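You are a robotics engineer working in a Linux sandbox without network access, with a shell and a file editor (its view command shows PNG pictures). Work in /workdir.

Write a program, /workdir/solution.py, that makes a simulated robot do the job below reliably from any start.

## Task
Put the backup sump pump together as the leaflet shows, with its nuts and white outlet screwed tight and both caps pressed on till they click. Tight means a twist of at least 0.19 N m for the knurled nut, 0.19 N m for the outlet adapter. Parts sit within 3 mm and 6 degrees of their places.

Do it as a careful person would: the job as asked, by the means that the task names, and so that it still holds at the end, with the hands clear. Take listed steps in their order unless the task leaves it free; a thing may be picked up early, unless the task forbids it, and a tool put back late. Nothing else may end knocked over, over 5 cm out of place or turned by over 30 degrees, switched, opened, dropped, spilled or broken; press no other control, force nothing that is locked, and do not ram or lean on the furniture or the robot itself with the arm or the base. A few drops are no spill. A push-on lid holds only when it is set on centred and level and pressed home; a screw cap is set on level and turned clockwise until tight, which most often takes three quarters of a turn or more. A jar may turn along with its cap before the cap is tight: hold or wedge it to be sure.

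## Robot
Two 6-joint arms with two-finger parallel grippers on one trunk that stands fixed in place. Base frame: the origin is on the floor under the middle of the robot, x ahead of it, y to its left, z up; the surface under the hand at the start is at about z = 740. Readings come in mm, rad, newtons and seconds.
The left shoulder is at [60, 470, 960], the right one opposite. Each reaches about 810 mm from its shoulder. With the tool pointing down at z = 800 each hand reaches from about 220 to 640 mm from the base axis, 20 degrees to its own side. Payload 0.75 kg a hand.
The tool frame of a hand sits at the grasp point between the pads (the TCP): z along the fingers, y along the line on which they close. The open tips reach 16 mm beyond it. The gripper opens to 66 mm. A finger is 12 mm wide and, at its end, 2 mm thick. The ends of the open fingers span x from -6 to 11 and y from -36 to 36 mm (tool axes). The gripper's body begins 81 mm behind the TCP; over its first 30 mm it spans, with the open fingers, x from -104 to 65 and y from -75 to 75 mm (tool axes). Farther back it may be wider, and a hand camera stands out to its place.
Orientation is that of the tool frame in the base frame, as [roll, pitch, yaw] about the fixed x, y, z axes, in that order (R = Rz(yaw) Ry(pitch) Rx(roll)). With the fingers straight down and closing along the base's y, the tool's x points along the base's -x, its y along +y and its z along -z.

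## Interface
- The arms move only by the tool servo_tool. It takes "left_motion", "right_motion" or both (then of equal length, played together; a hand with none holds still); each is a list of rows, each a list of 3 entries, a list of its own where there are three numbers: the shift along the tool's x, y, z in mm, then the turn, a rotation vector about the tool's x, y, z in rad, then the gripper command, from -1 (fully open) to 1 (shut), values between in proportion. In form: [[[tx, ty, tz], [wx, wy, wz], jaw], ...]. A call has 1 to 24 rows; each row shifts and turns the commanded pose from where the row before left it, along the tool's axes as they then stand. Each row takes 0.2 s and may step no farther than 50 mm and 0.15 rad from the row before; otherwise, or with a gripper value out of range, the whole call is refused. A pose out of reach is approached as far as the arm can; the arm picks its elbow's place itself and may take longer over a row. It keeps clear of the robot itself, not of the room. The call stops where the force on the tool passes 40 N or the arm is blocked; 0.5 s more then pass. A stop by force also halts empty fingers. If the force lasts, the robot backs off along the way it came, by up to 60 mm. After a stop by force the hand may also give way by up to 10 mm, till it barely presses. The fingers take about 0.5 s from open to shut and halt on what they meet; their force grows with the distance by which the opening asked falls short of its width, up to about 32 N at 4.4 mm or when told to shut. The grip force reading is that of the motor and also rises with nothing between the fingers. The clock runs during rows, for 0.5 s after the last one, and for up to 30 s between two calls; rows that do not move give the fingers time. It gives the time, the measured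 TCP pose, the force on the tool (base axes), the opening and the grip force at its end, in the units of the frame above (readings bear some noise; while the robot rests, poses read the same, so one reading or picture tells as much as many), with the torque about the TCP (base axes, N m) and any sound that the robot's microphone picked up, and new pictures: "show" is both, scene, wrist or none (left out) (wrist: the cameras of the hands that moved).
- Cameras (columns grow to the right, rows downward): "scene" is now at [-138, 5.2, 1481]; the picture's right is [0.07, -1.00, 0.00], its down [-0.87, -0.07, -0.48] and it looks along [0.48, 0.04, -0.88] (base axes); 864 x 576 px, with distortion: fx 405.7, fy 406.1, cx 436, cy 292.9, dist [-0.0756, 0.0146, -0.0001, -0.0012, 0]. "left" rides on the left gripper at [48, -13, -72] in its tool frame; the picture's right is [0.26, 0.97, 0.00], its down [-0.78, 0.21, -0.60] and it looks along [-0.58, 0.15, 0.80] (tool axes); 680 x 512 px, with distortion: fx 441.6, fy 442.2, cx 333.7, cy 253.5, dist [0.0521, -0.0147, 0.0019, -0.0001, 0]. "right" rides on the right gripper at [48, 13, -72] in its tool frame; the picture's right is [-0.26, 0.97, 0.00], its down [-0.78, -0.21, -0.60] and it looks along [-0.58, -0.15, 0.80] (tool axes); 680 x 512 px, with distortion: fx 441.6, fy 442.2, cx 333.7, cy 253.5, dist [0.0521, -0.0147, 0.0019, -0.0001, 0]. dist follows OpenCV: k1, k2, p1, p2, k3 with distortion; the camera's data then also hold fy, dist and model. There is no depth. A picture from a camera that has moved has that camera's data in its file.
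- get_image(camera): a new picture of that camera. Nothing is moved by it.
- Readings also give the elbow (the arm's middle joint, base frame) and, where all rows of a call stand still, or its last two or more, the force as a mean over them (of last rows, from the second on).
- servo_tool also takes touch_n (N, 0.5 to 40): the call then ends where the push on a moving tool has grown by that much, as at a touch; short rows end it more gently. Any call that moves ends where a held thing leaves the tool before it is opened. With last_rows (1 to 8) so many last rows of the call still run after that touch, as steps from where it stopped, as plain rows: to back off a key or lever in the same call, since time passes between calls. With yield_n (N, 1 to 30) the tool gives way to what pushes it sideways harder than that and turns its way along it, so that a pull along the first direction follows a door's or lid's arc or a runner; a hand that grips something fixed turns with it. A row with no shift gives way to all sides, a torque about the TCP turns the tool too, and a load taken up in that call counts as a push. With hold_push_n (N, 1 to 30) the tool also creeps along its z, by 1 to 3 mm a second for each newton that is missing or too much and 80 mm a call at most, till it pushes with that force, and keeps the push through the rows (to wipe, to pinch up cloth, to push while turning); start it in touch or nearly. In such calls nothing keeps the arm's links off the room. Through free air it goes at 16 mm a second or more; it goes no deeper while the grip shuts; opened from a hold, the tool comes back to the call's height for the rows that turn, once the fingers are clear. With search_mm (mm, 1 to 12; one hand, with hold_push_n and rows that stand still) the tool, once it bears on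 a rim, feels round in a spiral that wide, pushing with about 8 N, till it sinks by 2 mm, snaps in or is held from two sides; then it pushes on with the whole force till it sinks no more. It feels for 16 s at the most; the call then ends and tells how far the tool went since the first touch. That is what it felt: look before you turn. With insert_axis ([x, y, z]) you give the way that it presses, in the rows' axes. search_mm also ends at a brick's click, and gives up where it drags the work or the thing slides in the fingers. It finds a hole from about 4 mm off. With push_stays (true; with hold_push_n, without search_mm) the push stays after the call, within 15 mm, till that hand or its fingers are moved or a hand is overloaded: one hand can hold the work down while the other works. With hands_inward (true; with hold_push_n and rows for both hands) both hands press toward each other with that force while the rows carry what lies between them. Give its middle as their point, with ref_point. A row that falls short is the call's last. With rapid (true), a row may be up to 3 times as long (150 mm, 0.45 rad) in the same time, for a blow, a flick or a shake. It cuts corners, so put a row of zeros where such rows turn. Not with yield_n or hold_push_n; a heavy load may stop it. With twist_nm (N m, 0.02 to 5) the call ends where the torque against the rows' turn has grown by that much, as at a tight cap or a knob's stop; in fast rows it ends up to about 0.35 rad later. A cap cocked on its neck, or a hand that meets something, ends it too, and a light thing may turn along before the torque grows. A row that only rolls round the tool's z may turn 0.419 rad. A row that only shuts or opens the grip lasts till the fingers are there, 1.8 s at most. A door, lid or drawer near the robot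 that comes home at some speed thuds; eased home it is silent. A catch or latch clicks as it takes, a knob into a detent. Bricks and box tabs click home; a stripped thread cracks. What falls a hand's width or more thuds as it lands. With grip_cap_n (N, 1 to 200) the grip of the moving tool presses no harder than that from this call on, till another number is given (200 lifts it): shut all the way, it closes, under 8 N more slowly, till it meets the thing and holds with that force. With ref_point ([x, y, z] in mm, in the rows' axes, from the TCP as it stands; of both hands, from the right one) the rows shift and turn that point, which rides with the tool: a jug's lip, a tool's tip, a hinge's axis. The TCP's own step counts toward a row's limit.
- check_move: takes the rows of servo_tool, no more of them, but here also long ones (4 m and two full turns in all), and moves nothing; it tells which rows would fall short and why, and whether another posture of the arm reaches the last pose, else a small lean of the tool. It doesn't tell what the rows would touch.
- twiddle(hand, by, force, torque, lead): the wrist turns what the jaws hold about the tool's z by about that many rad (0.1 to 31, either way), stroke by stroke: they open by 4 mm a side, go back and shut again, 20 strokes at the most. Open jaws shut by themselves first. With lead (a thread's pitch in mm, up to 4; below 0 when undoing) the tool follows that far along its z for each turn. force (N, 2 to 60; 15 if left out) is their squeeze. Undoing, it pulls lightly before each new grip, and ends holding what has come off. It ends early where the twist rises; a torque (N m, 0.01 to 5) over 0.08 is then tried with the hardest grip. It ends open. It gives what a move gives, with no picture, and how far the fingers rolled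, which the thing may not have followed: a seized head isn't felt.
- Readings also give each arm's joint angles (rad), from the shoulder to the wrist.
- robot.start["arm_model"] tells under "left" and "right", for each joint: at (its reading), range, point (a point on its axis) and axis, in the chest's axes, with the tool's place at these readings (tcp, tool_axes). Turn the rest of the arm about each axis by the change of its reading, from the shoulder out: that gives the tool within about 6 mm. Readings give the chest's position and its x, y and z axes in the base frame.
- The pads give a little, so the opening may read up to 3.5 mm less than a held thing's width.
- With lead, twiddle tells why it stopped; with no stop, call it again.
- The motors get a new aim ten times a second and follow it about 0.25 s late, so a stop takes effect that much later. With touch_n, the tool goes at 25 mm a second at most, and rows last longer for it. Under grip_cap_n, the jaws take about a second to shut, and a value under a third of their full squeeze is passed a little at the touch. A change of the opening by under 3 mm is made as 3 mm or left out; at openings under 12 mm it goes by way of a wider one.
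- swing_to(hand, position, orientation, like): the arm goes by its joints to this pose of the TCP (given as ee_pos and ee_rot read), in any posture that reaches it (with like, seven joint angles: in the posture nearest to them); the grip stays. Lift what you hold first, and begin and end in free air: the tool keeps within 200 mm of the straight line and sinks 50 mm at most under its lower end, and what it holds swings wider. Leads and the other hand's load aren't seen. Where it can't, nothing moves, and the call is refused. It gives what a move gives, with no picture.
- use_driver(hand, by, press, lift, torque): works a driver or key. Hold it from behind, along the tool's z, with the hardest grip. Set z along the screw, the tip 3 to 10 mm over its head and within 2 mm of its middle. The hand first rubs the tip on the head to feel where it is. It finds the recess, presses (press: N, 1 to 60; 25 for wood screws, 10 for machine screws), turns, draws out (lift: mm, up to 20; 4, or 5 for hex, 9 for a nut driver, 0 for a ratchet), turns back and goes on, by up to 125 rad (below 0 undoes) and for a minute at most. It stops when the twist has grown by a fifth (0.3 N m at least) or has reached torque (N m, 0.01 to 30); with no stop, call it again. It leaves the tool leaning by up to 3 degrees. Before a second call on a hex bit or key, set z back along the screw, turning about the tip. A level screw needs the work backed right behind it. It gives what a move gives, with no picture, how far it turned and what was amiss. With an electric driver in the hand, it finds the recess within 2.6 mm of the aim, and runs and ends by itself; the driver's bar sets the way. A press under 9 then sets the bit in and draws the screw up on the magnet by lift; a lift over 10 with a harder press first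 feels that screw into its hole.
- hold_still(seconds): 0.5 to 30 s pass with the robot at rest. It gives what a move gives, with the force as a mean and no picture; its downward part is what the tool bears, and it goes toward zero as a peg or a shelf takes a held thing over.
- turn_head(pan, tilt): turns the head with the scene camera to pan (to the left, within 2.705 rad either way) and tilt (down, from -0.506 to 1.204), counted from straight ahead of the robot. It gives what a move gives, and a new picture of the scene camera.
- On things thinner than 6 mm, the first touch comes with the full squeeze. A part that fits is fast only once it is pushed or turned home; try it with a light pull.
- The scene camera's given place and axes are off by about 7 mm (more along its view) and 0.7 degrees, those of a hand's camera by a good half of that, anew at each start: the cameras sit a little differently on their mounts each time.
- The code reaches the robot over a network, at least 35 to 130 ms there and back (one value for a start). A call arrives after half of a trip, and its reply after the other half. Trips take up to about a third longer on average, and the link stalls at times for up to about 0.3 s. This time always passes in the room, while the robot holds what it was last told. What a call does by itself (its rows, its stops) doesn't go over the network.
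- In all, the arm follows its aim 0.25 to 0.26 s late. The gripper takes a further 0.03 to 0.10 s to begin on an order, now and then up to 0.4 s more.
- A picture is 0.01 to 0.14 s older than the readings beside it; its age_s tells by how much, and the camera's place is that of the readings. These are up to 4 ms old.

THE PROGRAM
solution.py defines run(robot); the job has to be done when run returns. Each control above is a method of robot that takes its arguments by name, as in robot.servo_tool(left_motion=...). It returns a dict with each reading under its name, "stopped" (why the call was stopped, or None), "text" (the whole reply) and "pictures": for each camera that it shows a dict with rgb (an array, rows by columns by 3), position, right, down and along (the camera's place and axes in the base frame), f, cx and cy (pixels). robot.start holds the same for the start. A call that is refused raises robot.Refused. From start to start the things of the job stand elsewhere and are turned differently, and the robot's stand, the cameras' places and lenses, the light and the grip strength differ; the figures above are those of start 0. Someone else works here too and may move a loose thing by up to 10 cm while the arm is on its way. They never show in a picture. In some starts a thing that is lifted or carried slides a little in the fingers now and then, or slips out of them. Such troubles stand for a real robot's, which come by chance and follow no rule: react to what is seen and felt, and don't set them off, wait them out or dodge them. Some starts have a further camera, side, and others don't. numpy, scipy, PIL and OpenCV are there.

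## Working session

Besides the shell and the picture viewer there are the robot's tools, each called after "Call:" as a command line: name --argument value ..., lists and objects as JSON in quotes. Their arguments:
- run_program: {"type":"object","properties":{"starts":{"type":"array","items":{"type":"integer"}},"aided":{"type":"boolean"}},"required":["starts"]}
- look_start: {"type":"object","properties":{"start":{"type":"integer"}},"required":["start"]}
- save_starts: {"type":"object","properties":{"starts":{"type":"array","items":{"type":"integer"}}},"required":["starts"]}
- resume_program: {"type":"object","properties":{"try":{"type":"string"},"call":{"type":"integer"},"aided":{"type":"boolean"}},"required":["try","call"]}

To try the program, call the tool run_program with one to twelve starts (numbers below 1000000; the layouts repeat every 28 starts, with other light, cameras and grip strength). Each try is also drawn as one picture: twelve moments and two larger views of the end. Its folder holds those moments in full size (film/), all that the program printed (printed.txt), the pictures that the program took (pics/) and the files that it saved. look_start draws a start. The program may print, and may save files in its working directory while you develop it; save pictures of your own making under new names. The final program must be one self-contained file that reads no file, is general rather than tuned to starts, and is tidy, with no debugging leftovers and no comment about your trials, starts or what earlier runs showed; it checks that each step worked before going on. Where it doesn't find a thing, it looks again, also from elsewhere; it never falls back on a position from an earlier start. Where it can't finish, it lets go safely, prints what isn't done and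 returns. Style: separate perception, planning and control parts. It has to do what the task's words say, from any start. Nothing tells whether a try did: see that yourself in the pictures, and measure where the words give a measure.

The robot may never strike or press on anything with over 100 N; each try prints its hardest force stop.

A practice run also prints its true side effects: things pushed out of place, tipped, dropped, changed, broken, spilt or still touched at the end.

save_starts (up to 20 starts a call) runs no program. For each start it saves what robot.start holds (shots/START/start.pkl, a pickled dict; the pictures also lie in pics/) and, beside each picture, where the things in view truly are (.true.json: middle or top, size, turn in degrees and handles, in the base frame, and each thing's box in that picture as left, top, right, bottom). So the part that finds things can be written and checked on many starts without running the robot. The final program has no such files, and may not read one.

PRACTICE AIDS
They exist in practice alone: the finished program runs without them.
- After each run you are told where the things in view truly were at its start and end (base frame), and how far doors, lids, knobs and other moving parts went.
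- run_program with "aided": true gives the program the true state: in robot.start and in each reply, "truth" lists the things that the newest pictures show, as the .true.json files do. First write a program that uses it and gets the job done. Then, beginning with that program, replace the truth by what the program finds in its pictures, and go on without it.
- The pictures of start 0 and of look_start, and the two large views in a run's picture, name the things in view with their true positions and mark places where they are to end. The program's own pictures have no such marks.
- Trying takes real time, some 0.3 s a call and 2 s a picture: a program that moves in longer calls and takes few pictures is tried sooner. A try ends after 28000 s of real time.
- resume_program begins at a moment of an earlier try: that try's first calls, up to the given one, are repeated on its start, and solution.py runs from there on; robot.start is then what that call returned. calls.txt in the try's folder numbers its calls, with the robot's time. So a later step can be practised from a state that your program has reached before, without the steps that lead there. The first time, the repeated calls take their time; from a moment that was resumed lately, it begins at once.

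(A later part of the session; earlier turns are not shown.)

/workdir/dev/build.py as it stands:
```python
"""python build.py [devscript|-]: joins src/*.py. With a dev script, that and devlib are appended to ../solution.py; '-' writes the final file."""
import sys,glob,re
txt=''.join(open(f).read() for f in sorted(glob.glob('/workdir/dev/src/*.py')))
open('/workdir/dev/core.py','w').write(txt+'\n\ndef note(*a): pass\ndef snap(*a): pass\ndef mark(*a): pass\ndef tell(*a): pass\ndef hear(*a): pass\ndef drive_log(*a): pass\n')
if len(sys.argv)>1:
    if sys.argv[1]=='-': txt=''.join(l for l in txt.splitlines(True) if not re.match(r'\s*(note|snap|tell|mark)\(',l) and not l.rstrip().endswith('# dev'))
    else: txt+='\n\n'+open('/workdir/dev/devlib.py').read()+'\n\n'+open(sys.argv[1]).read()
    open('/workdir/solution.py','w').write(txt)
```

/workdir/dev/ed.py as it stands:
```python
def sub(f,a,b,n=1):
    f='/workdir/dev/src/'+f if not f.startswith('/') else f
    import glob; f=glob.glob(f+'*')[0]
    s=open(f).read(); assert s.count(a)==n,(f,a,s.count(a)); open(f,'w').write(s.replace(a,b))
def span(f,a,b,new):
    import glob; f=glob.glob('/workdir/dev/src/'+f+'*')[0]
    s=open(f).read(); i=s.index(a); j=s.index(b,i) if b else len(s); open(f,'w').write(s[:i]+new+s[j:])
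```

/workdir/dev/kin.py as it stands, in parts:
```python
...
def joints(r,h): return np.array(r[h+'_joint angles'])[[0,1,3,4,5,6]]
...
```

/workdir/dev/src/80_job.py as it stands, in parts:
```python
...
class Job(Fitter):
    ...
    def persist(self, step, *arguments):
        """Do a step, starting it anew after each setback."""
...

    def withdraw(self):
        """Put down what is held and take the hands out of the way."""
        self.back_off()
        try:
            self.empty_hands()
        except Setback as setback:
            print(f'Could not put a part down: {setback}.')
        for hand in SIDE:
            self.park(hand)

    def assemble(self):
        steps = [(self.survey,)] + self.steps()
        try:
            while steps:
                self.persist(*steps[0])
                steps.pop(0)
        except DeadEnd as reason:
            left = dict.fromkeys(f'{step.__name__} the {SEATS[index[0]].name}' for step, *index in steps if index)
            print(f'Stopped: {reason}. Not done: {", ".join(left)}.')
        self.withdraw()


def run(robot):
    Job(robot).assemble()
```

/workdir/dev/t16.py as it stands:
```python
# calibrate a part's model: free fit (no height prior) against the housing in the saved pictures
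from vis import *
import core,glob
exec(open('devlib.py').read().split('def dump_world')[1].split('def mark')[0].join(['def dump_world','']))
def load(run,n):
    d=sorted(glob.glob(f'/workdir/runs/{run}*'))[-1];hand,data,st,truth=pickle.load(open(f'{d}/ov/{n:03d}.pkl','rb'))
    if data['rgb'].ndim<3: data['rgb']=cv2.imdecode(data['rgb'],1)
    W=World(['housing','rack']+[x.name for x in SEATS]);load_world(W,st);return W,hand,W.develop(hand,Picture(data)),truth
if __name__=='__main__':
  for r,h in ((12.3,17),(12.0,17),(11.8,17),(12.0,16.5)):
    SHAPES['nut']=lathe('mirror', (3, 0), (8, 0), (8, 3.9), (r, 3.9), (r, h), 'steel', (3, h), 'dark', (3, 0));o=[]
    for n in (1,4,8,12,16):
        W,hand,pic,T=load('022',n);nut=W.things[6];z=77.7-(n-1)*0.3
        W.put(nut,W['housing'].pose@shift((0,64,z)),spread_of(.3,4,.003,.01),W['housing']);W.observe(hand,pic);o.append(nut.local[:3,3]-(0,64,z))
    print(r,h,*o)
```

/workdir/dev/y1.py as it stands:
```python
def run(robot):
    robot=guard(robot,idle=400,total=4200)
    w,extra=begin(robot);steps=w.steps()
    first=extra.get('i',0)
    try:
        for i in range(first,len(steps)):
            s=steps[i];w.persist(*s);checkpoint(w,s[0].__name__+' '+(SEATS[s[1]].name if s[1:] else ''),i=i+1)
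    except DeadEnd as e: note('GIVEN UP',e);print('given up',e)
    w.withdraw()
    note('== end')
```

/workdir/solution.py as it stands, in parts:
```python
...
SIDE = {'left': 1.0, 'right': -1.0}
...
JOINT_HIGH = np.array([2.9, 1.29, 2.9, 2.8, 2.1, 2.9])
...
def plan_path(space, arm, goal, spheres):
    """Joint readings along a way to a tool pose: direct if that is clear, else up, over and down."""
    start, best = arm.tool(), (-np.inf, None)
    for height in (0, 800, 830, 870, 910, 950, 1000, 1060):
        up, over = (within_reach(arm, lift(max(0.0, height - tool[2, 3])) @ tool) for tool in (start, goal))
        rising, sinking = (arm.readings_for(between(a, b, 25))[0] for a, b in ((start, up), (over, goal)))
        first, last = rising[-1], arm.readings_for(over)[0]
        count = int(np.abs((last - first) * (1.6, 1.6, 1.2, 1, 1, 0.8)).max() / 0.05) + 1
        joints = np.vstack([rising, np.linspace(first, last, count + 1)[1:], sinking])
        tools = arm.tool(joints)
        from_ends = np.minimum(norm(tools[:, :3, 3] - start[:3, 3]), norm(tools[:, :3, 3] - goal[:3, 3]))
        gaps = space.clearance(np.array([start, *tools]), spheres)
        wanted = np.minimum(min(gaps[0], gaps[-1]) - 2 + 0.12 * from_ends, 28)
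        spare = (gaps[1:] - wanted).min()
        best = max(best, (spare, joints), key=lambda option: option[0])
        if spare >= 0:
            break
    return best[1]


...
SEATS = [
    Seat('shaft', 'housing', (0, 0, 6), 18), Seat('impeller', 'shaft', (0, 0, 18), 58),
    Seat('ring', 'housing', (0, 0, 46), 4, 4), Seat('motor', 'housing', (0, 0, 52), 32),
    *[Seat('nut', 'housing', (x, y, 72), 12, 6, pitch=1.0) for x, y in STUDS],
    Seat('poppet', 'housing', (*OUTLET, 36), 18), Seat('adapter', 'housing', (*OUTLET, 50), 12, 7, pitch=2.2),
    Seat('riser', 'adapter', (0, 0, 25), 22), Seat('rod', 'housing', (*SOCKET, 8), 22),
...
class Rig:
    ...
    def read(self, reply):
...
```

```bash
cd /workdir/dev; cat > e7.py <<'E'
from ed import *
sub('50','''        joints = np.vstack([rising, np.linspace(first, last, count + 1)[1:], sinking])
''','''        joints = np.vstack([rising, np.linspace(first, last, count + 1)[1:], sinking])
        joints[:, 4] = np.minimum(joints[:, 4], JOINT_HIGH[4] + 0.04)
''')
span('80','    def withdraw(self):','def run(robot):','''    def withdraw(self):
        """Put down what is held and take the hands out of the way."""
        for step in (self.back_off, self.empty_hands, *(partial(self.park, hand) for hand in SIDE)):
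            try:
                step()
            except Setback as setback:
                print(f'While withdrawing: {setback}.')

    def assemble(self):
        steps = [(self.survey,)] + self.steps()
        try:
            while steps:
                self.persist(*steps[0])
                steps.pop(0)
        except Exception as reason:
            left = dict.fromkeys(f'{step.__name__} the {SEATS[index[0]].name}' for step, *index in steps if index)
            print(f'Stopped: {reason}. Not done: {", ".join(left)}.')
        self.withdraw()


''')
E
python e7.py; cat ed.py; tail -30 src/80_job.py; python build.py y1.py; python -c "import ast;ast.parse(open('/workdir/solution.py').read())"
```

```text
def sub(f,a,b,n=1):
    f='/workdir/dev/src/'+f if not f.startswith('/') else f
    import glob; f=glob.glob(f+'*')[0]
    s=open(f).read(); assert s.count(a)==n,(f,a,s.count(a)); open(f,'w').write(s.replace(a,b))
def span(f,a,b,new):
    import glob; f=glob.glob('/workdir/dev/src/'+f+'*')[0]
    s=open(f).read(); i=s.index(a); j=s.index(b,i) if b else len(s); open(f,'w').write(s[:i]+new+s[j:])
        steps = [(self.make_room,)]
        for name, group in itertools.groupby(range(len(SEATS)), lambda index: SEATS[index].name):
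            group = list(group)
            steps += [(self.fit, index) for index in group]
            if SEATS[group[0]].pitch:
                steps += [(self.fasten, index) for index in group[::-1] * min(len(group), 2)]
        return steps

    def withdraw(self):
        """Put down what is held and take the hands out of the way."""
        for step in (self.back_off, self.empty_hands, *(partial(self.park, hand) for hand in SIDE)):
            try:
                step()
            except Setback as setback:
                print(f'While withdrawing: {setback}.')

    def assemble(self):
        steps = [(self.survey,)] + self.steps()
        try:
            while steps:
                self.persist(*steps[0])
                steps.pop(0)
        except Exception as reason:
            left = dict.fromkeys(f'{step.__name__} the {SEATS[index[0]].name}' for step, *index in steps if index)
            print(f'Stopped: {reason}. Not done: {", ".join(left)}.')
        self.withdraw()


def run(robot):
    Job(robot).assemble()
```

Call:
run_program --starts '[6,10,22,20,5,7]' --aided true

```text
start 6: the program ran to its end; ended at 1588 s after 688 calls; force stops 0; side effects: none; picture: runs/046_start6/film.png
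truly, at the start (base frame, mm): pump housing middle [512.0, 75.0, 782.0], turned 96.0 degrees; impeller shaft middle [640.0, -95.0, 782.0], turned -90.0 degrees; impeller middle [557.0, 623.0, 766.0], turned -177.0 degrees; seal ring middle [393.0, 383.0, 750.0], turned -91.0 degrees; pump motor middle [600.0, 349.0, 776.0], turned 122.0 degrees; check poppet middle [698.0, -206.0, 759.0], turned 116.0 degrees; riser pipe middle [500.0, -316.0, 780.0], turned 110.0 degrees; float rod middle [640.0, -215.0, 811.0], turned -90.0 degrees; float bumper middle [384.0, -40.0, 747.0], turned -15.0 degrees; float middle [543.0, -239.0, 765.0], turned -44.0 degrees; knurled nut middle [387.0, -90.0, 748.0], turned 45.0 degrees; knurled nut middle [340.0, 54.0, 748.0], turned -118.0 degrees; knurled nut middle [410.0, 272.0, 748.0], turned 7.0 degrees; terminal cap middle [555.0, 517.0, 750.0], turned -24.0 degrees; outlet adapter middle [406.0, -198.0, 763.0], turned -123.0 degrees; float stop middle [337.0, -96.0, 749.0], turned -116.0 degrees
truly, at the end (base frame, mm): pump housing middle [431.0, 132.0, 782.0], turned 90.0 degrees; impeller shaft middle [431.0, 126.0, 784.0], turned -27.0 degrees; impeller middle [432.0, 126.0, 790.0], turned 91.0 degrees; seal ring middle [432.0, 125.0, 789.0], turned -78.0 degrees; pump motor middle [422.0, 125.0, 828.0], turned 90.0 degrees; check poppet middle [431.0, 244.0, 795.0], turned -127.0 degrees; riser pipe middle [430.0, 244.0, 855.0], turned -167.0 degrees; float rod middle [432.0, 9.0, 815.0], turned 157.0 degrees; float bumper middle [432.0, 10.0, 777.0], turned -37.0 degrees; float middle [432.0, 9.0, 809.0], turned -50.0 degrees; knurled nut middle [463.0, 181.0, 820.0], turned 4.0 degrees; knurled nut middle [367.0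, 125.0, 820.0], turned -57.0 degrees; knurled nut middle [464.0, 70.0, 820.0], turned -8.0 degrees; terminal cap middle [432.0, 125.0, 864.0], turned -94.0 degrees; outlet adapter middle [430.0, 244.0, 814.0], turned -64.0 degrees; float stop middle [432.0, 9.0, 882.0], turned -108.0 degrees

start 10: the program ran to its end; ended at 1638 s after 727 calls; force stops 1, the hardest at 40 N; side effects: none; picture: runs/046_start10/film.png
truly, at the start (base frame, mm): pump housing middle [579.0, 50.0, 782.0], turned -85.0 degrees; impeller shaft middle [640.0, -145.0, 782.0], turned -90.0 degrees; impeller middle [538.0, 575.0, 766.0], turned -128.0 degrees; seal ring middle [425.0, 335.0, 755.0], turned -90.0 degrees; pump motor middle [585.0, 333.0, 776.0], turned 68.0 degrees; check poppet middle [565.0, -376.0, 759.0], turned 73.0 degrees; riser pipe middle [416.0, -53.0, 780.0], turned 24.0 degrees; float rod middle [640.0, -265.0, 811.0], turned -90.0 degrees; float bumper middle [444.0, 176.0, 747.0], turned 111.0 degrees; float middle [500.0, -152.0, 765.0], turned 83.0 degrees; knurled nut middle [450.0, 255.0, 748.0], turned -4.0 degrees; knurled nut middle [389.0, 207.0, 748.0], turned -58.0 degrees; knurled nut middle [440.0, 25.0, 748.0], turned -71.0 degrees; terminal cap middle [781.0, 443.0, 750.0], turned 144.0 degrees; outlet adapter middle [382.0, -238.0, 763.0], turned -30.0 degrees; float stop middle [582.0, -133.0, 749.0], turned -27.0 degrees
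truly, at the end (base frame, mm): pump housing middle [419.0, 84.0, 782.0], turned -77.0 degrees; impeller shaft middle [418.0, 90.0, 784.0], turned -53.0 degrees; impeller middle [418.0, 90.0, 791.0], turned -175.0 degrees; seal ring middle [418.0, 91.0, 789.0], turned -95.0 degrees; pump motor middle [427.0, 92.0, 828.0], turned -77.0 degrees; check poppet middle [445.0, -24.0, 795.0], turned 160.0 degrees; riser pipe middle [445.0, -25.0, 855.0], turned 73.0 degrees; float rod middle [391.0, 203.0, 815.0], turned 25.0 degrees; float bumper middle [392.0, 203.0, 777.0], turned 105.0 degrees; float middle [392.0, 203.0, 809.0], turned -123.0 degrees; knurled nut middle [480.0, 105.0, 820.0], turned 42.0 degrees; knurled nut middle [400.0, 29.0, 820.0], turned -86.0 degrees; knurled nut middle [374.0, 137.0, 820.0], turned -73.0 degrees; terminal cap middle [418.0, 90.0, 864.0], turned -167.0 degrees; outlet adapter middle [445.0, -25.0, 814.0], turned -98.0 degrees; float stop middle [391.0, 203.0, 882.0], turned 44.0 degrees

start 22: the program ran to its end; ended at 1706 s after 758 calls; force stops 1, the hardest at 40 N; side effects: none; picture: runs/046_start22/film.png
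truly, at the start (base frame, mm): pump housing middle [629.0, 100.0, 782.0], turned -93.0 degrees; impeller shaft middle [690.0, -95.0, 782.0], turned -90.0 degrees; impeller middle [486.0, 514.0, 766.0], turned -16.0 degrees; seal ring middle [475.0, 385.0, 755.0], turned -90.0 degrees; pump motor middle [656.0, 358.0, 776.0], turned 43.0 degrees; check poppet middle [730.0, -165.0, 759.0], turned -104.0 degrees; riser pipe middle [455.0, -262.0, 780.0], turned -33.0 degrees; float rod middle [690.0, -215.0, 811.0], turned -90.0 degrees; float bumper middle [599.0, -121.0, 747.0], turned -163.0 degrees; float middle [505.0, -167.0, 765.0], turned -19.0 degrees; knurled nut middle [502.0, 219.0, 748.0], turned -116.0 degrees; knurled nut middle [480.0, 288.0, 748.0], turned -46.0 degrees; knurled nut middle [464.0, 139.0, 748.0], turned 0.0 degrees; terminal cap middle [734.0, 532.0, 750.0], turned -95.0 degrees; outlet adapter middle [609.0, -314.0, 763.0], turned -144.0 degrees; float stop middle [404.0, -61.0, 749.0], turned 8.0 degrees
truly, at the end (base frame, mm): pump housing middle [445.0, 192.0, 782.0], turned -78.0 degrees; pump motor middle [454.0, 199.0, 828.0], turned -78.0 degrees; riser pipe middle [468.0, 82.0, 855.0], turned 114.0 degrees; float rod middle [419.0, 311.0, 815.0], turned -36.0 degrees; float middle [420.0, 311.0, 809.0], turned 90.0 degrees; knurled nut middle [401.0, 245.0, 820.0], turned -116.0 degrees; knurled nut middle [424.0, 137.0, 820.0], turned -94.0 degrees; knurled nut middle [506.0, 211.0, 820.0], turned -23.0 degrees; terminal cap middle [444.0, 197.0, 864.0], turned 165.0 degrees; outlet adapter middle [468.0, 82.0, 814.0], turned -41.0 degrees; float stop middle [419.0, 311.0, 882.0], turned 89.0 degrees
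truly, parts that move: utility light switch turns from 0 (shut) to 50 (open) degrees: 50 at the start, 50 to 50 on the way, 50 at the end

start 20: the program ran to its end; ended at 1559 s after 678 calls; force stops 2, the hardest at 40 N; side effects: none; picture: runs/046_start20/film.png
truly, at the start (base frame, mm): pump housing middle [595.0, 56.0, 782.0], turned -94.0 degrees; impeller shaft middle [640.0, -145.0, 782.0], turned -90.0 degrees; impeller middle [537.0, 568.0, 766.0], turned -5.0 degrees; seal ring middle [425.0, 335.0, 755.0], turned -90.0 degrees; pump motor middle [591.0, 297.0, 776.0], turned -78.0 degrees; check poppet middle [726.0, -266.0, 759.0], turned 44.0 degrees; riser pipe middle [468.0, -239.0, 780.0], turned 109.0 degrees; float rod middle [640.0, -265.0, 811.0], turned -90.0 degrees; float bumper middle [579.0, -291.0, 747.0], turned 48.0 degrees; float middle [573.0, -375.0, 765.0], turned 164.0 degrees; knurled nut middle [372.0, 114.0, 748.0], turned 148.0 degrees; knurled nut middle [347.0, -127.0, 748.0], turned 133.0 degrees; knurled nut middle [367.0, 231.0, 748.0], turned -34.0 degrees; terminal cap middle [729.0, 344.0, 750.0], turned 44.0 degrees; outlet adapter middle [555.0, -196.0, 763.0], turned 62.0 degrees; float stop middle [360.0, -9.0, 749.0], turned -80.0 degrees
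truly, at the end (base frame, mm): pump housing middle [451.0, 122.0, 782.0], turned -86.0 degrees; impeller shaft middle [450.0, 128.0, 784.0], turned 4.0 degrees; impeller middle [450.0, 128.0, 790.0], turned -76.0 degrees; seal ring middle [450.0, 128.0, 789.0], turned -74.0 degrees; pump motor middle [461.0, 129.0, 828.0], turned -86.0 degrees; check poppet middle [459.0, 11.0, 795.0], turned 100.0 degrees; riser pipe middle [459.0, 11.0, 855.0], turned 55.0 degrees; float rod middle [442.0, 244.0, 815.0], turned 115.0 degrees; float bumper middle [442.0, 244.0, 777.0], turned 35.0 degrees; float middle [442.0, 244.0, 809.0], turned -66.0 degrees; knurled nut middle [415.0, 181.0, 820.0], turned 132.0 degrees; knurled nut middle [422.0, 71.0, 820.0], turned 167.0 degrees; knurled nut middle [514.0, 132.0, 820.0], turned -60.0 degrees; terminal cap middle [451.0, 128.0, 864.0], turned -44.0 degrees; outlet adapter middle [458.0, 10.0, 814.0], turned 16.0 degrees; float stop middle [442.0, 244.0, 882.0], turned -43.0 degrees

start 5: the program ran to its end; ended at 1972 s after 874 calls; force stops 0; side effects: none; picture: runs/046_start5/film.png
truly, at the start (base frame, mm): pump housing middle [516.0, 111.0, 782.0], turned -92.0 degrees; impeller shaft middle [590.0, -95.0, 782.0], turned -90.0 degrees; impeller middle [406.0, 585.0, 766.0], turned -171.0 degrees; seal ring middle [371.0, 369.0, 755.0], turned -87.0 degrees; pump motor middle [561.0, 356.0, 776.0], turned -69.0 degrees; check poppet middle [408.0, -268.0, 759.0], turned 137.0 degrees; riser pipe middle [304.0, -113.0, 780.0], turned -39.0 degrees; float rod middle [590.0, -215.0, 811.0], turned -90.0 degrees; float bumper middle [504.0, -151.0, 747.0], turned 101.0 degrees; float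 middle [469.0, -368.0, 765.0], turned -132.0 degrees; knurled nut middle [479.0, -75.0, 748.0], turned -86.0 degrees; knurled nut middle [384.0, 214.0, 748.0], turned -20.0 degrees; knurled nut middle [296.0, 228.0, 748.0], turned 48.0 degrees; terminal cap middle [723.0, 438.0, 750.0], turned -153.0 degrees; outlet adapter middle [703.0, -242.0, 763.0], turned 147.0 degrees; float stop middle [403.0, -123.0, 749.0], turned -162.0 degrees
truly, at the end (base frame, mm): pump housing middle [441.0, 164.0, 782.0], turned -88.0 degrees; seal ring middle [442.0, 170.0, 789.0], turned -64.0 degrees; pump motor middle [451.0, 170.0, 828.0], turned -88.0 degrees; riser pipe middle [446.0, 51.0, 855.0], turned -15.0 degrees; float rod middle [436.0, 285.0, 815.0], turned -19.0 degrees; float middle [436.0, 285.0, 809.0], turned -39.0 degrees; knurled nut middle [411.0, 113.0, 820.0], turned -37.0 degrees; knurled nut middle [406.0, 224.0, 820.0], turned -32.0 degrees; knurled nut middle [504.0, 172.0, 820.0], turned 35.0 degrees; terminal cap middle [441.0, 169.0, 864.0], turned 103.0 degrees; outlet adapter middle [446.0, 52.0, 814.0], turned 162.0 degrees; float stop middle [436.0, 285.0, 882.0], turned 174.0 degrees

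start 7: the program ran to its end; ended at 1603 s after 707 calls; force stops 0; side effects: none; picture: runs/046_start7/film.png
truly, at the start (base frame, mm): pump housing middle [526.0, 66.0, 782.0], turned -91.0 degrees; impeller shaft middle [640.0, -145.0, 782.0], turned -90.0 degrees; impeller middle [410.0, 509.0, 766.0], turned 47.0 degrees; seal ring middle [396.0, 370.0, 749.0], turned -94.0 degrees; pump motor middle [660.0, 439.0, 776.0], turned 111.0 degrees; check poppet middle [534.0, -110.0, 759.0], turned -96.0 degrees; riser pipe middle [548.0, -291.0, 780.0], turned 175.0 degrees; float rod middle [640.0, -265.0, 811.0], turned -90.0 degrees; float bumper middle [694.0, -305.0, 747.0], turned -161.0 degrees; float middle [535.0, -406.0, 765.0], turned 79.0 degrees; knurled nut middle [371.0, 44.0, 748.0], turned -166.0 degrees; knurled nut middle [628.0, 298.0, 748.0], turned 102.0 degrees; knurled nut middle [580.0, -144.0, 748.0], turned -165.0 degrees; terminal cap middle [527.0, 471.0, 750.0], turned -76.0 degrees; outlet adapter middle [425.0, -308.0, 763.0], turned 72.0 degrees; float stop middle [402.0, -129.0, 749.0], turned -147.0 degrees
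truly, at the end (base frame, mm): pump housing middle [433.0, 155.0, 782.0], turned -88.0 degrees; impeller shaft middle [433.0, 161.0, 784.0], turned -15.0 degrees; impeller middle [433.0, 161.0, 791.0], turned 37.0 degrees; seal ring middle [432.0, 161.0, 789.0], turned -164.0 degrees; pump motor middle [443.0, 162.0, 829.0], turned -88.0 degrees; check poppet middle [438.0, 43.0, 795.0], turned -102.0 degrees; riser pipe middle [438.0, 43.0, 855.0], turned -79.0 degrees; float rod middle [429.0, 277.0, 815.0], turned -80.0 degrees; float middle [430.0, 277.0, 809.0], turned 152.0 degrees; knurled nut middle [497.0, 163.0, 820.0], turned -170.0 degrees; knurled nut middle [399.0, 215.0, 821.0], turned 109.0 degrees; knurled nut middle [403.0, 104.0, 821.0], turned -115.0 degrees; terminal cap middle [433.0, 161.0, 864.0], turned -120.0 degrees; outlet adapter middle [437.0, 43.0, 814.0], turned 11.0 degrees; float stop middle [429.0, 277.0, 882.0], turned -61.0 degrees
truly, parts that move: utility light switch turns from 0 (shut) to 50 (open) degrees: 50 at the start, 50 to 50 on the way, 50 at the end
```

```bash
cd /workdir/dev; for s in 6 10 22 20 5 7; do r=046_start$s; echo "## $r"; W=150 ./lg $r | grep -E "SETBACK|  stop|REFUSED|HEARD|GIVEN|lost|REGAINED|== end|inspected" | head -30; done
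```

```text
## 046_start6
 285.8 SETBACK the impeller is not seen where it should be
 553.1   stop stopped in row 5 (left hand): the held thing left the tool; the commanded pose is now the measured one F [0.8, 0.0, 0.7] M [0.04, 0.14, 
 553.9 SETBACK the nut is not in the hand
 587.0   inspected nut (array([348.7, 280.4, 748.2]), 0.015218664872453854, -165.0780538914424)
1147.5   REGAINED adapter
1165.9   REGAINED adapter
1169.4   REGAINED adapter
1453.7   REGAINED bumper
1540.0   HEARD heard: snap
1572.5   HEARD heard: snap
1587.8 [real 2157] == end
## 046_start10
 310.1   REGAINED housing
 332.2   REGAINED housing
 339.9   stop stopped in row 8 (right hand): the force on the tool passed its limit at 40 N (the readings are from after the F [-10.1, -17.2, 2.9] M [
 364.8 SETBACK the housing is not seen where it should be
 413.3 SETBACK the housing is not seen where it should be
 460.1   REGAINED housing
 509.1   REGAINED housing
 589.0   REGAINED motor
1408.3   REGAINED bumper
1411.6   REGAINED bumper
1562.0   HEARD heard: snap
1619.1   HEARD heard: snap
1637.5 [real 2163] == end
## 046_start22
 193.5   stop stopped in row 8 (left hand): the force on the tool passed its limit at 40 N (the readings are from after the  F [-9.0, 5.2, 3.4] M [0.3
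 205.0   REGAINED housing
 361.3   REGAINED shaft
 373.3   REGAINED shaft
 379.9   REGAINED shaft
 381.5   REGAINED shaft
 382.9   REGAINED shaft
 385.3   REGAINED shaft
 386.8   REGAINED shaft
 427.8 SETBACK the impeller is not seen where it should be
1127.7   REGAINED rod
1137.6   REGAINED rod
1215.5   REGAINED adapter
1224.1   REGAINED adapter
1387.8   REGAINED rod
1393.2   REGAINED rod
1645.1   HEARD heard: snap
1694.6   HEARD heard: snap
1706.0 [real 2437] == end
## 046_start20
 179.2   stop stopped in row 8 (left hand): the force on the tool passed its limit at 40 N (the readings are from after the  F [-2.4, 1.8, 0.4] M [0.0
 204.0   stop stopped in row 7 (left hand): the force on the tool passed its limit at 40 N (the readings are from after the  F [-11.1, 9.1, 0.6] M [-0
 337.8   REGAINED impeller
1021.9   REGAINED adapter
1346.5   REGAINED bumper
1507.0   HEARD heard: snap
1544.7   HEARD heard: snap
1558.6 [real 2351] == end
## 046_start5
 235.3 SETBACK the shaft is not seen where it should be
 289.9   REGAINED shaft
 291.4   REGAINED shaft
 295.8   REGAINED shaft
 342.2 SETBACK the shaft does not go in
 446.2 SETBACK the shaft does not go in
1229.7   REGAINED adapter
1236.4   REGAINED adapter
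1431.2   REGAINED rod
1432.9   REGAINED rod
1479.1   REGAINED rod
1479.1 SETBACK the rod does not go in
1580.5   REGAINED rod
1583.6 SETBACK the rod is not seen where it should be
1592.2 lost rod
1600.8   inspected rod (array([528. , 299.8, 745.3]), 91.05214364957976, -32.689392064071065)
1621.2   REGAINED rod
1630.3   REGAINED rod
1918.4   HEARD heard: snap
1958.6   HEARD heard: snap
1971.9 [real 2568] == end
## 046_start7
 405.9   REGAINED nut
1258.6   REGAINED rod
1271.8   REGAINED rod
1273.4   REGAINED rod
1274.8   REGAINED rod
1279.0   REGAINED rod
1280.8   REGAINED rod
1285.8   REGAINED rod
1289.8   REGAINED rod
1289.8 SETBACK the rod is not on its seat
1403.1   REGAINED bumper
1555.6   HEARD heard: snap
1590.6   HEARD heard: snap
1603.2 [real 2178] == end
```

```bash
cd /workdir/dev; W=170 ./lg 046_start5 | awk '$1+0>225 && $1+0<500' | grep -v -E "anchor|CHECK|TRUE pump" | cut -c1-150 | head -150
```

```text
 228.6     pic 40 right seen ring motor cap impeller housing shaft | miss
 230.3     pic 41 right seen ring motor cap impeller housing shaft | miss
 230.3   at [-0.8 -1.  32.3] tilt 0.53 [0. 0.]
 231.8     pic 42 right seen ring motor cap impeller housing shaft | miss
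 231.8   at [ 0.6  0.2 22.5] tilt 0.43 [0. 0.]
 231.8   settle [ 0.2 -0.6  1.5]
 233.7     pic 43 right seen ring motor cap impeller housing shaft | miss
 233.7   lowered [0.  0.2 8.7] tilt 0.05 [-0.3, -1.0, 3.0]
 233.7    TRUE impeller shaft in housing [-1.  -0.6 16. ] foot [756.0, 832.0] tilt 0 yaw -6.0
 235.3     pic 44 right seen ring motor cap impeller housing | miss
 235.3 SETBACK the shaft is not seen where it should be
 238.0 search [] left 79.6 [255.6 139.6 947.1]
 257.1     pic 45 left seen ring motor nut nut housing | miss
 257.1 search [] left 28.07 [361.5 383.3 904.2]
 267.9     pic 46 left seen float motor ring riser poppet rack rod adapter stop bumper housing | miss
 267.9 [real 267] ===== shaft
 288.1     pic 47 right seen ring motor cap impeller housing shaft | miss
 289.9   REGAINED shaft
 289.9     pic 48 right seen ring motor cap impeller housing | miss
 289.9   at [-0.5 -0.9 32.1] tilt 0.17 [0. 0.]
 291.4   REGAINED shaft
 291.4     pic 49 right seen ring motor cap impeller housing | miss
 291.4   at [ 0.1 -0.8 22.6] tilt 0.11 [0. 0.]
 291.4   settle [-0.8 -0.1  1.6]
 292.5   settle [ 1.2 -1.2 -0.2]
 293.5   settle [ 1.  -0.1  0.7]
 295.8   REGAINED shaft
 295.8     pic 50 right seen ring motor cap impeller housing | miss
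 295.8   lowered [-1.4  1.  18.2] tilt 0.83 [-3.9, -4.8, 6.0]
 295.8    TRUE impeller shaft in housing [-4.9  2.6 24. ] foot [764.0, 840.0] tilt 1 yaw -7.0
 297.5     pic 51 right seen ring motor cap impeller housing shaft | miss
 297.5   at [-0.8  0.3 31.9] tilt 0.19 [0. 0.]
 298.9     pic 52 right seen ring motor cap impeller housing shaft | miss
 298.9   at [-0.8  1.1 22.9] tilt 0.18 [0. 0.]
 298.9   settle [1.1 0.8 1.9]
 300.0   settle [0.9 0.5 1.7]
 300.8   settle [0.8 0.7 2.2]
 303.2     pic 53 right seen ring motor cap impeller housing shaft | miss
 303.2   lowered [-2.   1.9 18.1] tilt 0.51 [-1.8, -1.5, 8.0]
 303.2    TRUE impeller shaft in housing [-3.9  2.5 24. ] foot [764.0, 840.0] tilt 3 yaw -7.0
 304.8     pic 54 right seen ring motor cap impeller housing shaft | miss
 304.8   at [ 2.7  0.6 30.8] tilt 0.63 [2. 0.]
 306.2     pic 55 right seen ring motor cap impeller housing shaft | miss
 306.2   at [ 3.6  0.2 18.4] tilt 0.67 [2. 0.]
 306.2   settle [ 0.2 -1.6 -2.6]
 307.4   settle [ 1.3 -1.1 -1.6]
 308.1   settle [ 2.  -0.6  1.4]
 310.6     pic 56 right seen ring motor cap impeller housing shaft | miss
 310.6   lowered [-0.4  2.7 18.2] tilt 0.78 [-3.7, -4.8, 6.2]
 310.6    TRUE impeller shaft in housing [-2.8  3.5 24. ] foot [764.0, 840.0] tilt 4 yaw -7.0
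 312.1     pic 57 right seen ring motor cap impeller housing shaft | miss
 312.1   at [-1.4  0.5 32.9] tilt 0.35 [-2.  0.]
 313.6     pic 58 right seen ring motor cap impeller housing shaft | miss
 313.6   at [-3.9  0.5 25.7] tilt 0.66 [-2.  0.]
 313.6   settle [0.4 1.9 4.7]
 314.7   settle [0.7 1.6 3.4]
 315.5   settle [-0.7  0.3  1.1]
 317.1     pic 59 right seen ring motor cap impeller housing shaft | miss
 317.1   lowered [-5.2  1.9 18.2] tilt 0.73 [-5.0, -4.9, 8.5]
 317.1    TRUE impeller shaft in housing [-6.9  2.7 24. ] foot [764.0, 840.0] tilt 4 yaw -7.0
 318.6     pic 60 right seen ring motor cap impeller housing shaft | miss
 318.6   at [ 0.3  2.  28.1] tilt 0.32 [-1.   1.7]
 319.9     pic 61 right seen ring motor cap impeller housing shaft | miss
 319.9   at [-0.1  1.3 18.6] tilt 0.29 [-1.   1.7]
 319.9   settle [-0.4 -1.  -2.4]
 321.2   settle [ 3.5 -0.3  1.6]
 322.0   settle [ 0.9 -0.9 -0.8]
 324.3     pic 62 right seen ring motor cap impeller housing shaft | miss
 324.3   lowered [-4.   4.  18.3] tilt 0.73 [-6.3, -7.4, 8.9]
 324.3    TRUE impeller shaft in housing [-5.8  4.6 24. ] foot [764.0, 840.0] tilt 4 yaw -7.0
 325.8     pic 63 right seen ring motor cap impeller housing shaft | miss
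 325.8   at [ 1.6 -2.4 31.6] tilt 0.36 [ 1.  -1.7]
 327.3     pic 64 right seen ring motor cap impeller housing shaft | miss
 327.3   at [ 1.  -1.1 21.7] tilt 0.54 [ 1.  -1.7]
 327.3   settle [ 0.6 -0.   0.7]
 329.2     pic 65 right seen ring motor cap impeller housing shaft | miss
 329.2   lowered [-0.6  0.5 18.1] tilt 0.65 [-1.8, -3.0, 7.6]
 329.2    TRUE impeller shaft in housing [-2.9  1.5 24. ] foot [764.0, 840.0] tilt 5 yaw -7.0
 330.7     pic 66 right seen ring motor cap impeller housing shaft | miss
 330.7   at [ 0.1 -0.8 31.8] tilt 0.21 [-1.  -1.7]
 332.4     pic 67 right seen ring motor cap impeller housing shaft | miss
 332.4   at [-2.7 -0.4 24.2] tilt 0.53 [-1.  -1.7]
 332.4   settle [1.3 1.7 3.3]
 333.5   settle [-0.5 -0.9 -1.7]
 334.3   settle [-0.6 -0.7 -0.8]
 336.6     pic 68 right seen ring motor cap impeller housing shaft | miss
 336.6   lowered [-3.5 -0.5 18.3] tilt 0.53 [-5.1, -7.2, 9.4]
 336.6    TRUE impeller shaft in housing [-6.   0.6 24. ] foot [764.0, 840.0] tilt 4 yaw -8.0
 338.1     pic 69 right seen ring motor cap impeller housing shaft | miss
 338.1   at [ 0.3  1.7 31.7] tilt 0.15 [1.  1.7]
 339.6     pic 70 right seen ring motor cap impeller housing shaft | miss
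 339.6   at [ 1.6  0.9 21.9] tilt 0.19 [1.  1.7]
 339.6   settle [-0.8 -0.6  0.9]
 340.7   settle [-0.2  0.1  1. ]
 342.2     pic 71 right seen ring motor cap impeller housing shaft | miss
 342.2   lowered [-1.9  3.6 18.3] tilt 0.84 [-2.8, -3.8, 6.7]
 342.2    TRUE impeller shaft in housing [-3.8  3.5 24. ] foot [764.0, 840.0] tilt 4 yaw -8.0
 342.2 SETBACK the shaft does not go in
 344.4 search [] left 79.97 [255.6 139.6 947.1]
 362.8     pic 72 left seen ring motor nut nut housing | miss
 362.8 search [] left 28.07 [361.5 383.3 904.2]
 373.6     pic 73 left seen float ring motor riser poppet rack rod adapter stop bumper housing | miss
 373.6 [real 404] ===== shaft
 393.4     pic 74 right seen motor cap impeller housing shaft | miss
 395.1     pic 75 right seen ring motor cap impeller housing shaft | miss
 395.1   at [ 1.1 -0.3 30.7] tilt 0.34 [0. 0.]
 396.6     pic 76 right seen ring motor cap impeller housing shaft | miss
 396.6   at [ 1.   0.3 21.8] tilt 0.47 [0. 0.]
 396.6   settle [ 0.3 -0.9  0.8]
 397.7   settle [ 1.4  0.  -0.5]
 398.5   settle [-0.6 -1.4 -1.7]
 400.6     pic 77 right seen ring motor cap impeller housing shaft | miss
 400.6   lowered [-3.3  1.  18.4] tilt 0.73 [-4.4, -6.7, 10.4]
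 400.6    TRUE impeller shaft in housing [-4.9  1.6 24. ] foot [764.0, 840.0] tilt 4 yaw -8.0
 402.1     pic 78 right seen ring motor cap impeller housing shaft | miss
 402.1   at [ 0.7 -0.6 29.6] tilt 0.37 [0. 0.]
 403.4     pic 79 right seen ring motor cap impeller housing shaft | miss
 403.4   at [-0.6 -1.7 20.3] tilt 0.34 [0. 0.]
 403.4   settle [-1.7  0.5 -0.7]
 404.5   settle [-1.5  0.7 -0.5]
 405.3   settle [ 0.4 -0.7 -1.4]
 407.4     pic 80 right seen ring motor cap impeller housing shaft | miss
 407.4   lowered [-2.7  1.3 18.2] tilt 0.6 [-3.5, -5.8, 9.0]
 407.4    TRUE impeller shaft in housing [-4.9  1.6 24. ] foot [764.0, 840.0] tilt 4 yaw -9.0
 408.9     pic 81 right seen motor cap impeller housing shaft | miss
 408.9   at [ 2.2  0.2 33.3] tilt 0.07 [2. 0.]
 410.4     pic 82 right seen ring motor cap impeller housing shaft | miss
 410.4   at [ 2.8  1.3 23.6] tilt 0.26 [2. 0.]
 410.4   settle [ 1.3 -0.7  2.6]
 411.4   settle [ 1.3 -0.3  0.4]
 412.2   settle [0.  0.8 0.9]
 413.8     pic 83 right seen ring motor cap impeller housing shaft | miss
 413.8   lowered [-1.   2.3 18.2] tilt 0.79 [-5.4, -5.9, 9.6]
 413.8    TRUE impeller shaft in housing [-2.9  2.5 24. ] foot [764.0, 840.0] tilt 4 yaw -9.0
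 415.2     pic 84 right seen motor cap impeller housing shaft | miss
 415.2   at [-3.  -0.3 32.3] tilt 0.19 [-2.  0.]
 416.7     pic 85 right seen ring motor cap impeller housing shaft | miss
 416.7   at [-0.1 -0.6 19.3] tilt 0.59 [-2.  0.]
 416.7   settle [-0.5 -1.9 -1.7]
 417.8   settle [ 0.9 -1.4 -1.7]
 418.6   settle [ 1.1  0.1 -0.5]
 421.1     pic 86 right seen ring motor cap impeller housing shaft | miss
 421.1   lowered [-4.8  2.1 18.3] tilt 0.57 [-4.0, -6.4, 10.8]
 421.1    TRUE impeller shaft in housing [-6.9  2.7 24. ] foot [764.0, 840.0] tilt 4 yaw -9.0
 422.8     pic 87 right seen motor cap impeller housing shaft | miss
 422.8   at [-1.7  0.3 33.6] tilt 0.56 [-1.   1.7]
 424.3     pic 88 right seen ring motor cap impeller housing shaft | miss
 424.3   at [ 1.   1.7 20.1] tilt 0.38 [-1.   1.7]
 424.3   settle [ 0.  -2.  -0.9]
 425.4   settle [ 1.1 -1.3 -0.7]
```

```bash
cd /workdir/dev; cat t36.py | head -30; python t36.py 046_start5 shaft -1 43 44 47 48 50 53 56 77
```

```text
from t16 import *
# crops round a thing: python t36.py RUN name index pics...
run,name,idx=sys.argv[1],sys.argv[2],int(sys.argv[3]);ims=[]
for n in map(int,sys.argv[4:]):
    W,hand,pic,T=load(run,n);L=[t for t in W.things if t.name==name];th=L[idx] if idx>=0 else [t for t in L if t.carrier is None][0]
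    if not th.known: th=last
    last=th
    c=carry(inverse(W.arms[hand].camera())@th.pose,np.array([[0,0,th.shape.height/2]]))[0];p=pic.project(c);r=int(1.6*max(th.shape.radius,th.shape.height/2)*440/c[2])+12
    im=cv2.getRectSubPix((255*(pic.rgb[...,::-1]/255.)**.75).astype(np.uint8),(2*r,2*r),tuple(map(float,p)));ims.append(cv2.resize(im,(260,260),interpolation=cv2.INTER_CUBIC))
    print(n,th.place,[(t['centre'],t['tilt'],t['yaw']) for t in T if SHORT.get(t['name'])==name and t['centre'][2]<790])
cv2.imwrite('/workdir/view/a.png',montage(ims,min(5,len(ims)),260))Traceback (most recent call last):
  File "/workdir/dev/t36.py", line 5, in <module>
    W,hand,pic,T=load(run,n);L=[t for t in W.things if t.name==name];th=L[idx] if idx>=0 else [t for t in L if t.carrier is None][0]
                                                                                              ~~~~~~~~~~~~~~~~~~~~~~~~~~~~~~~~~~~^^^
IndexError: list index out of range
```

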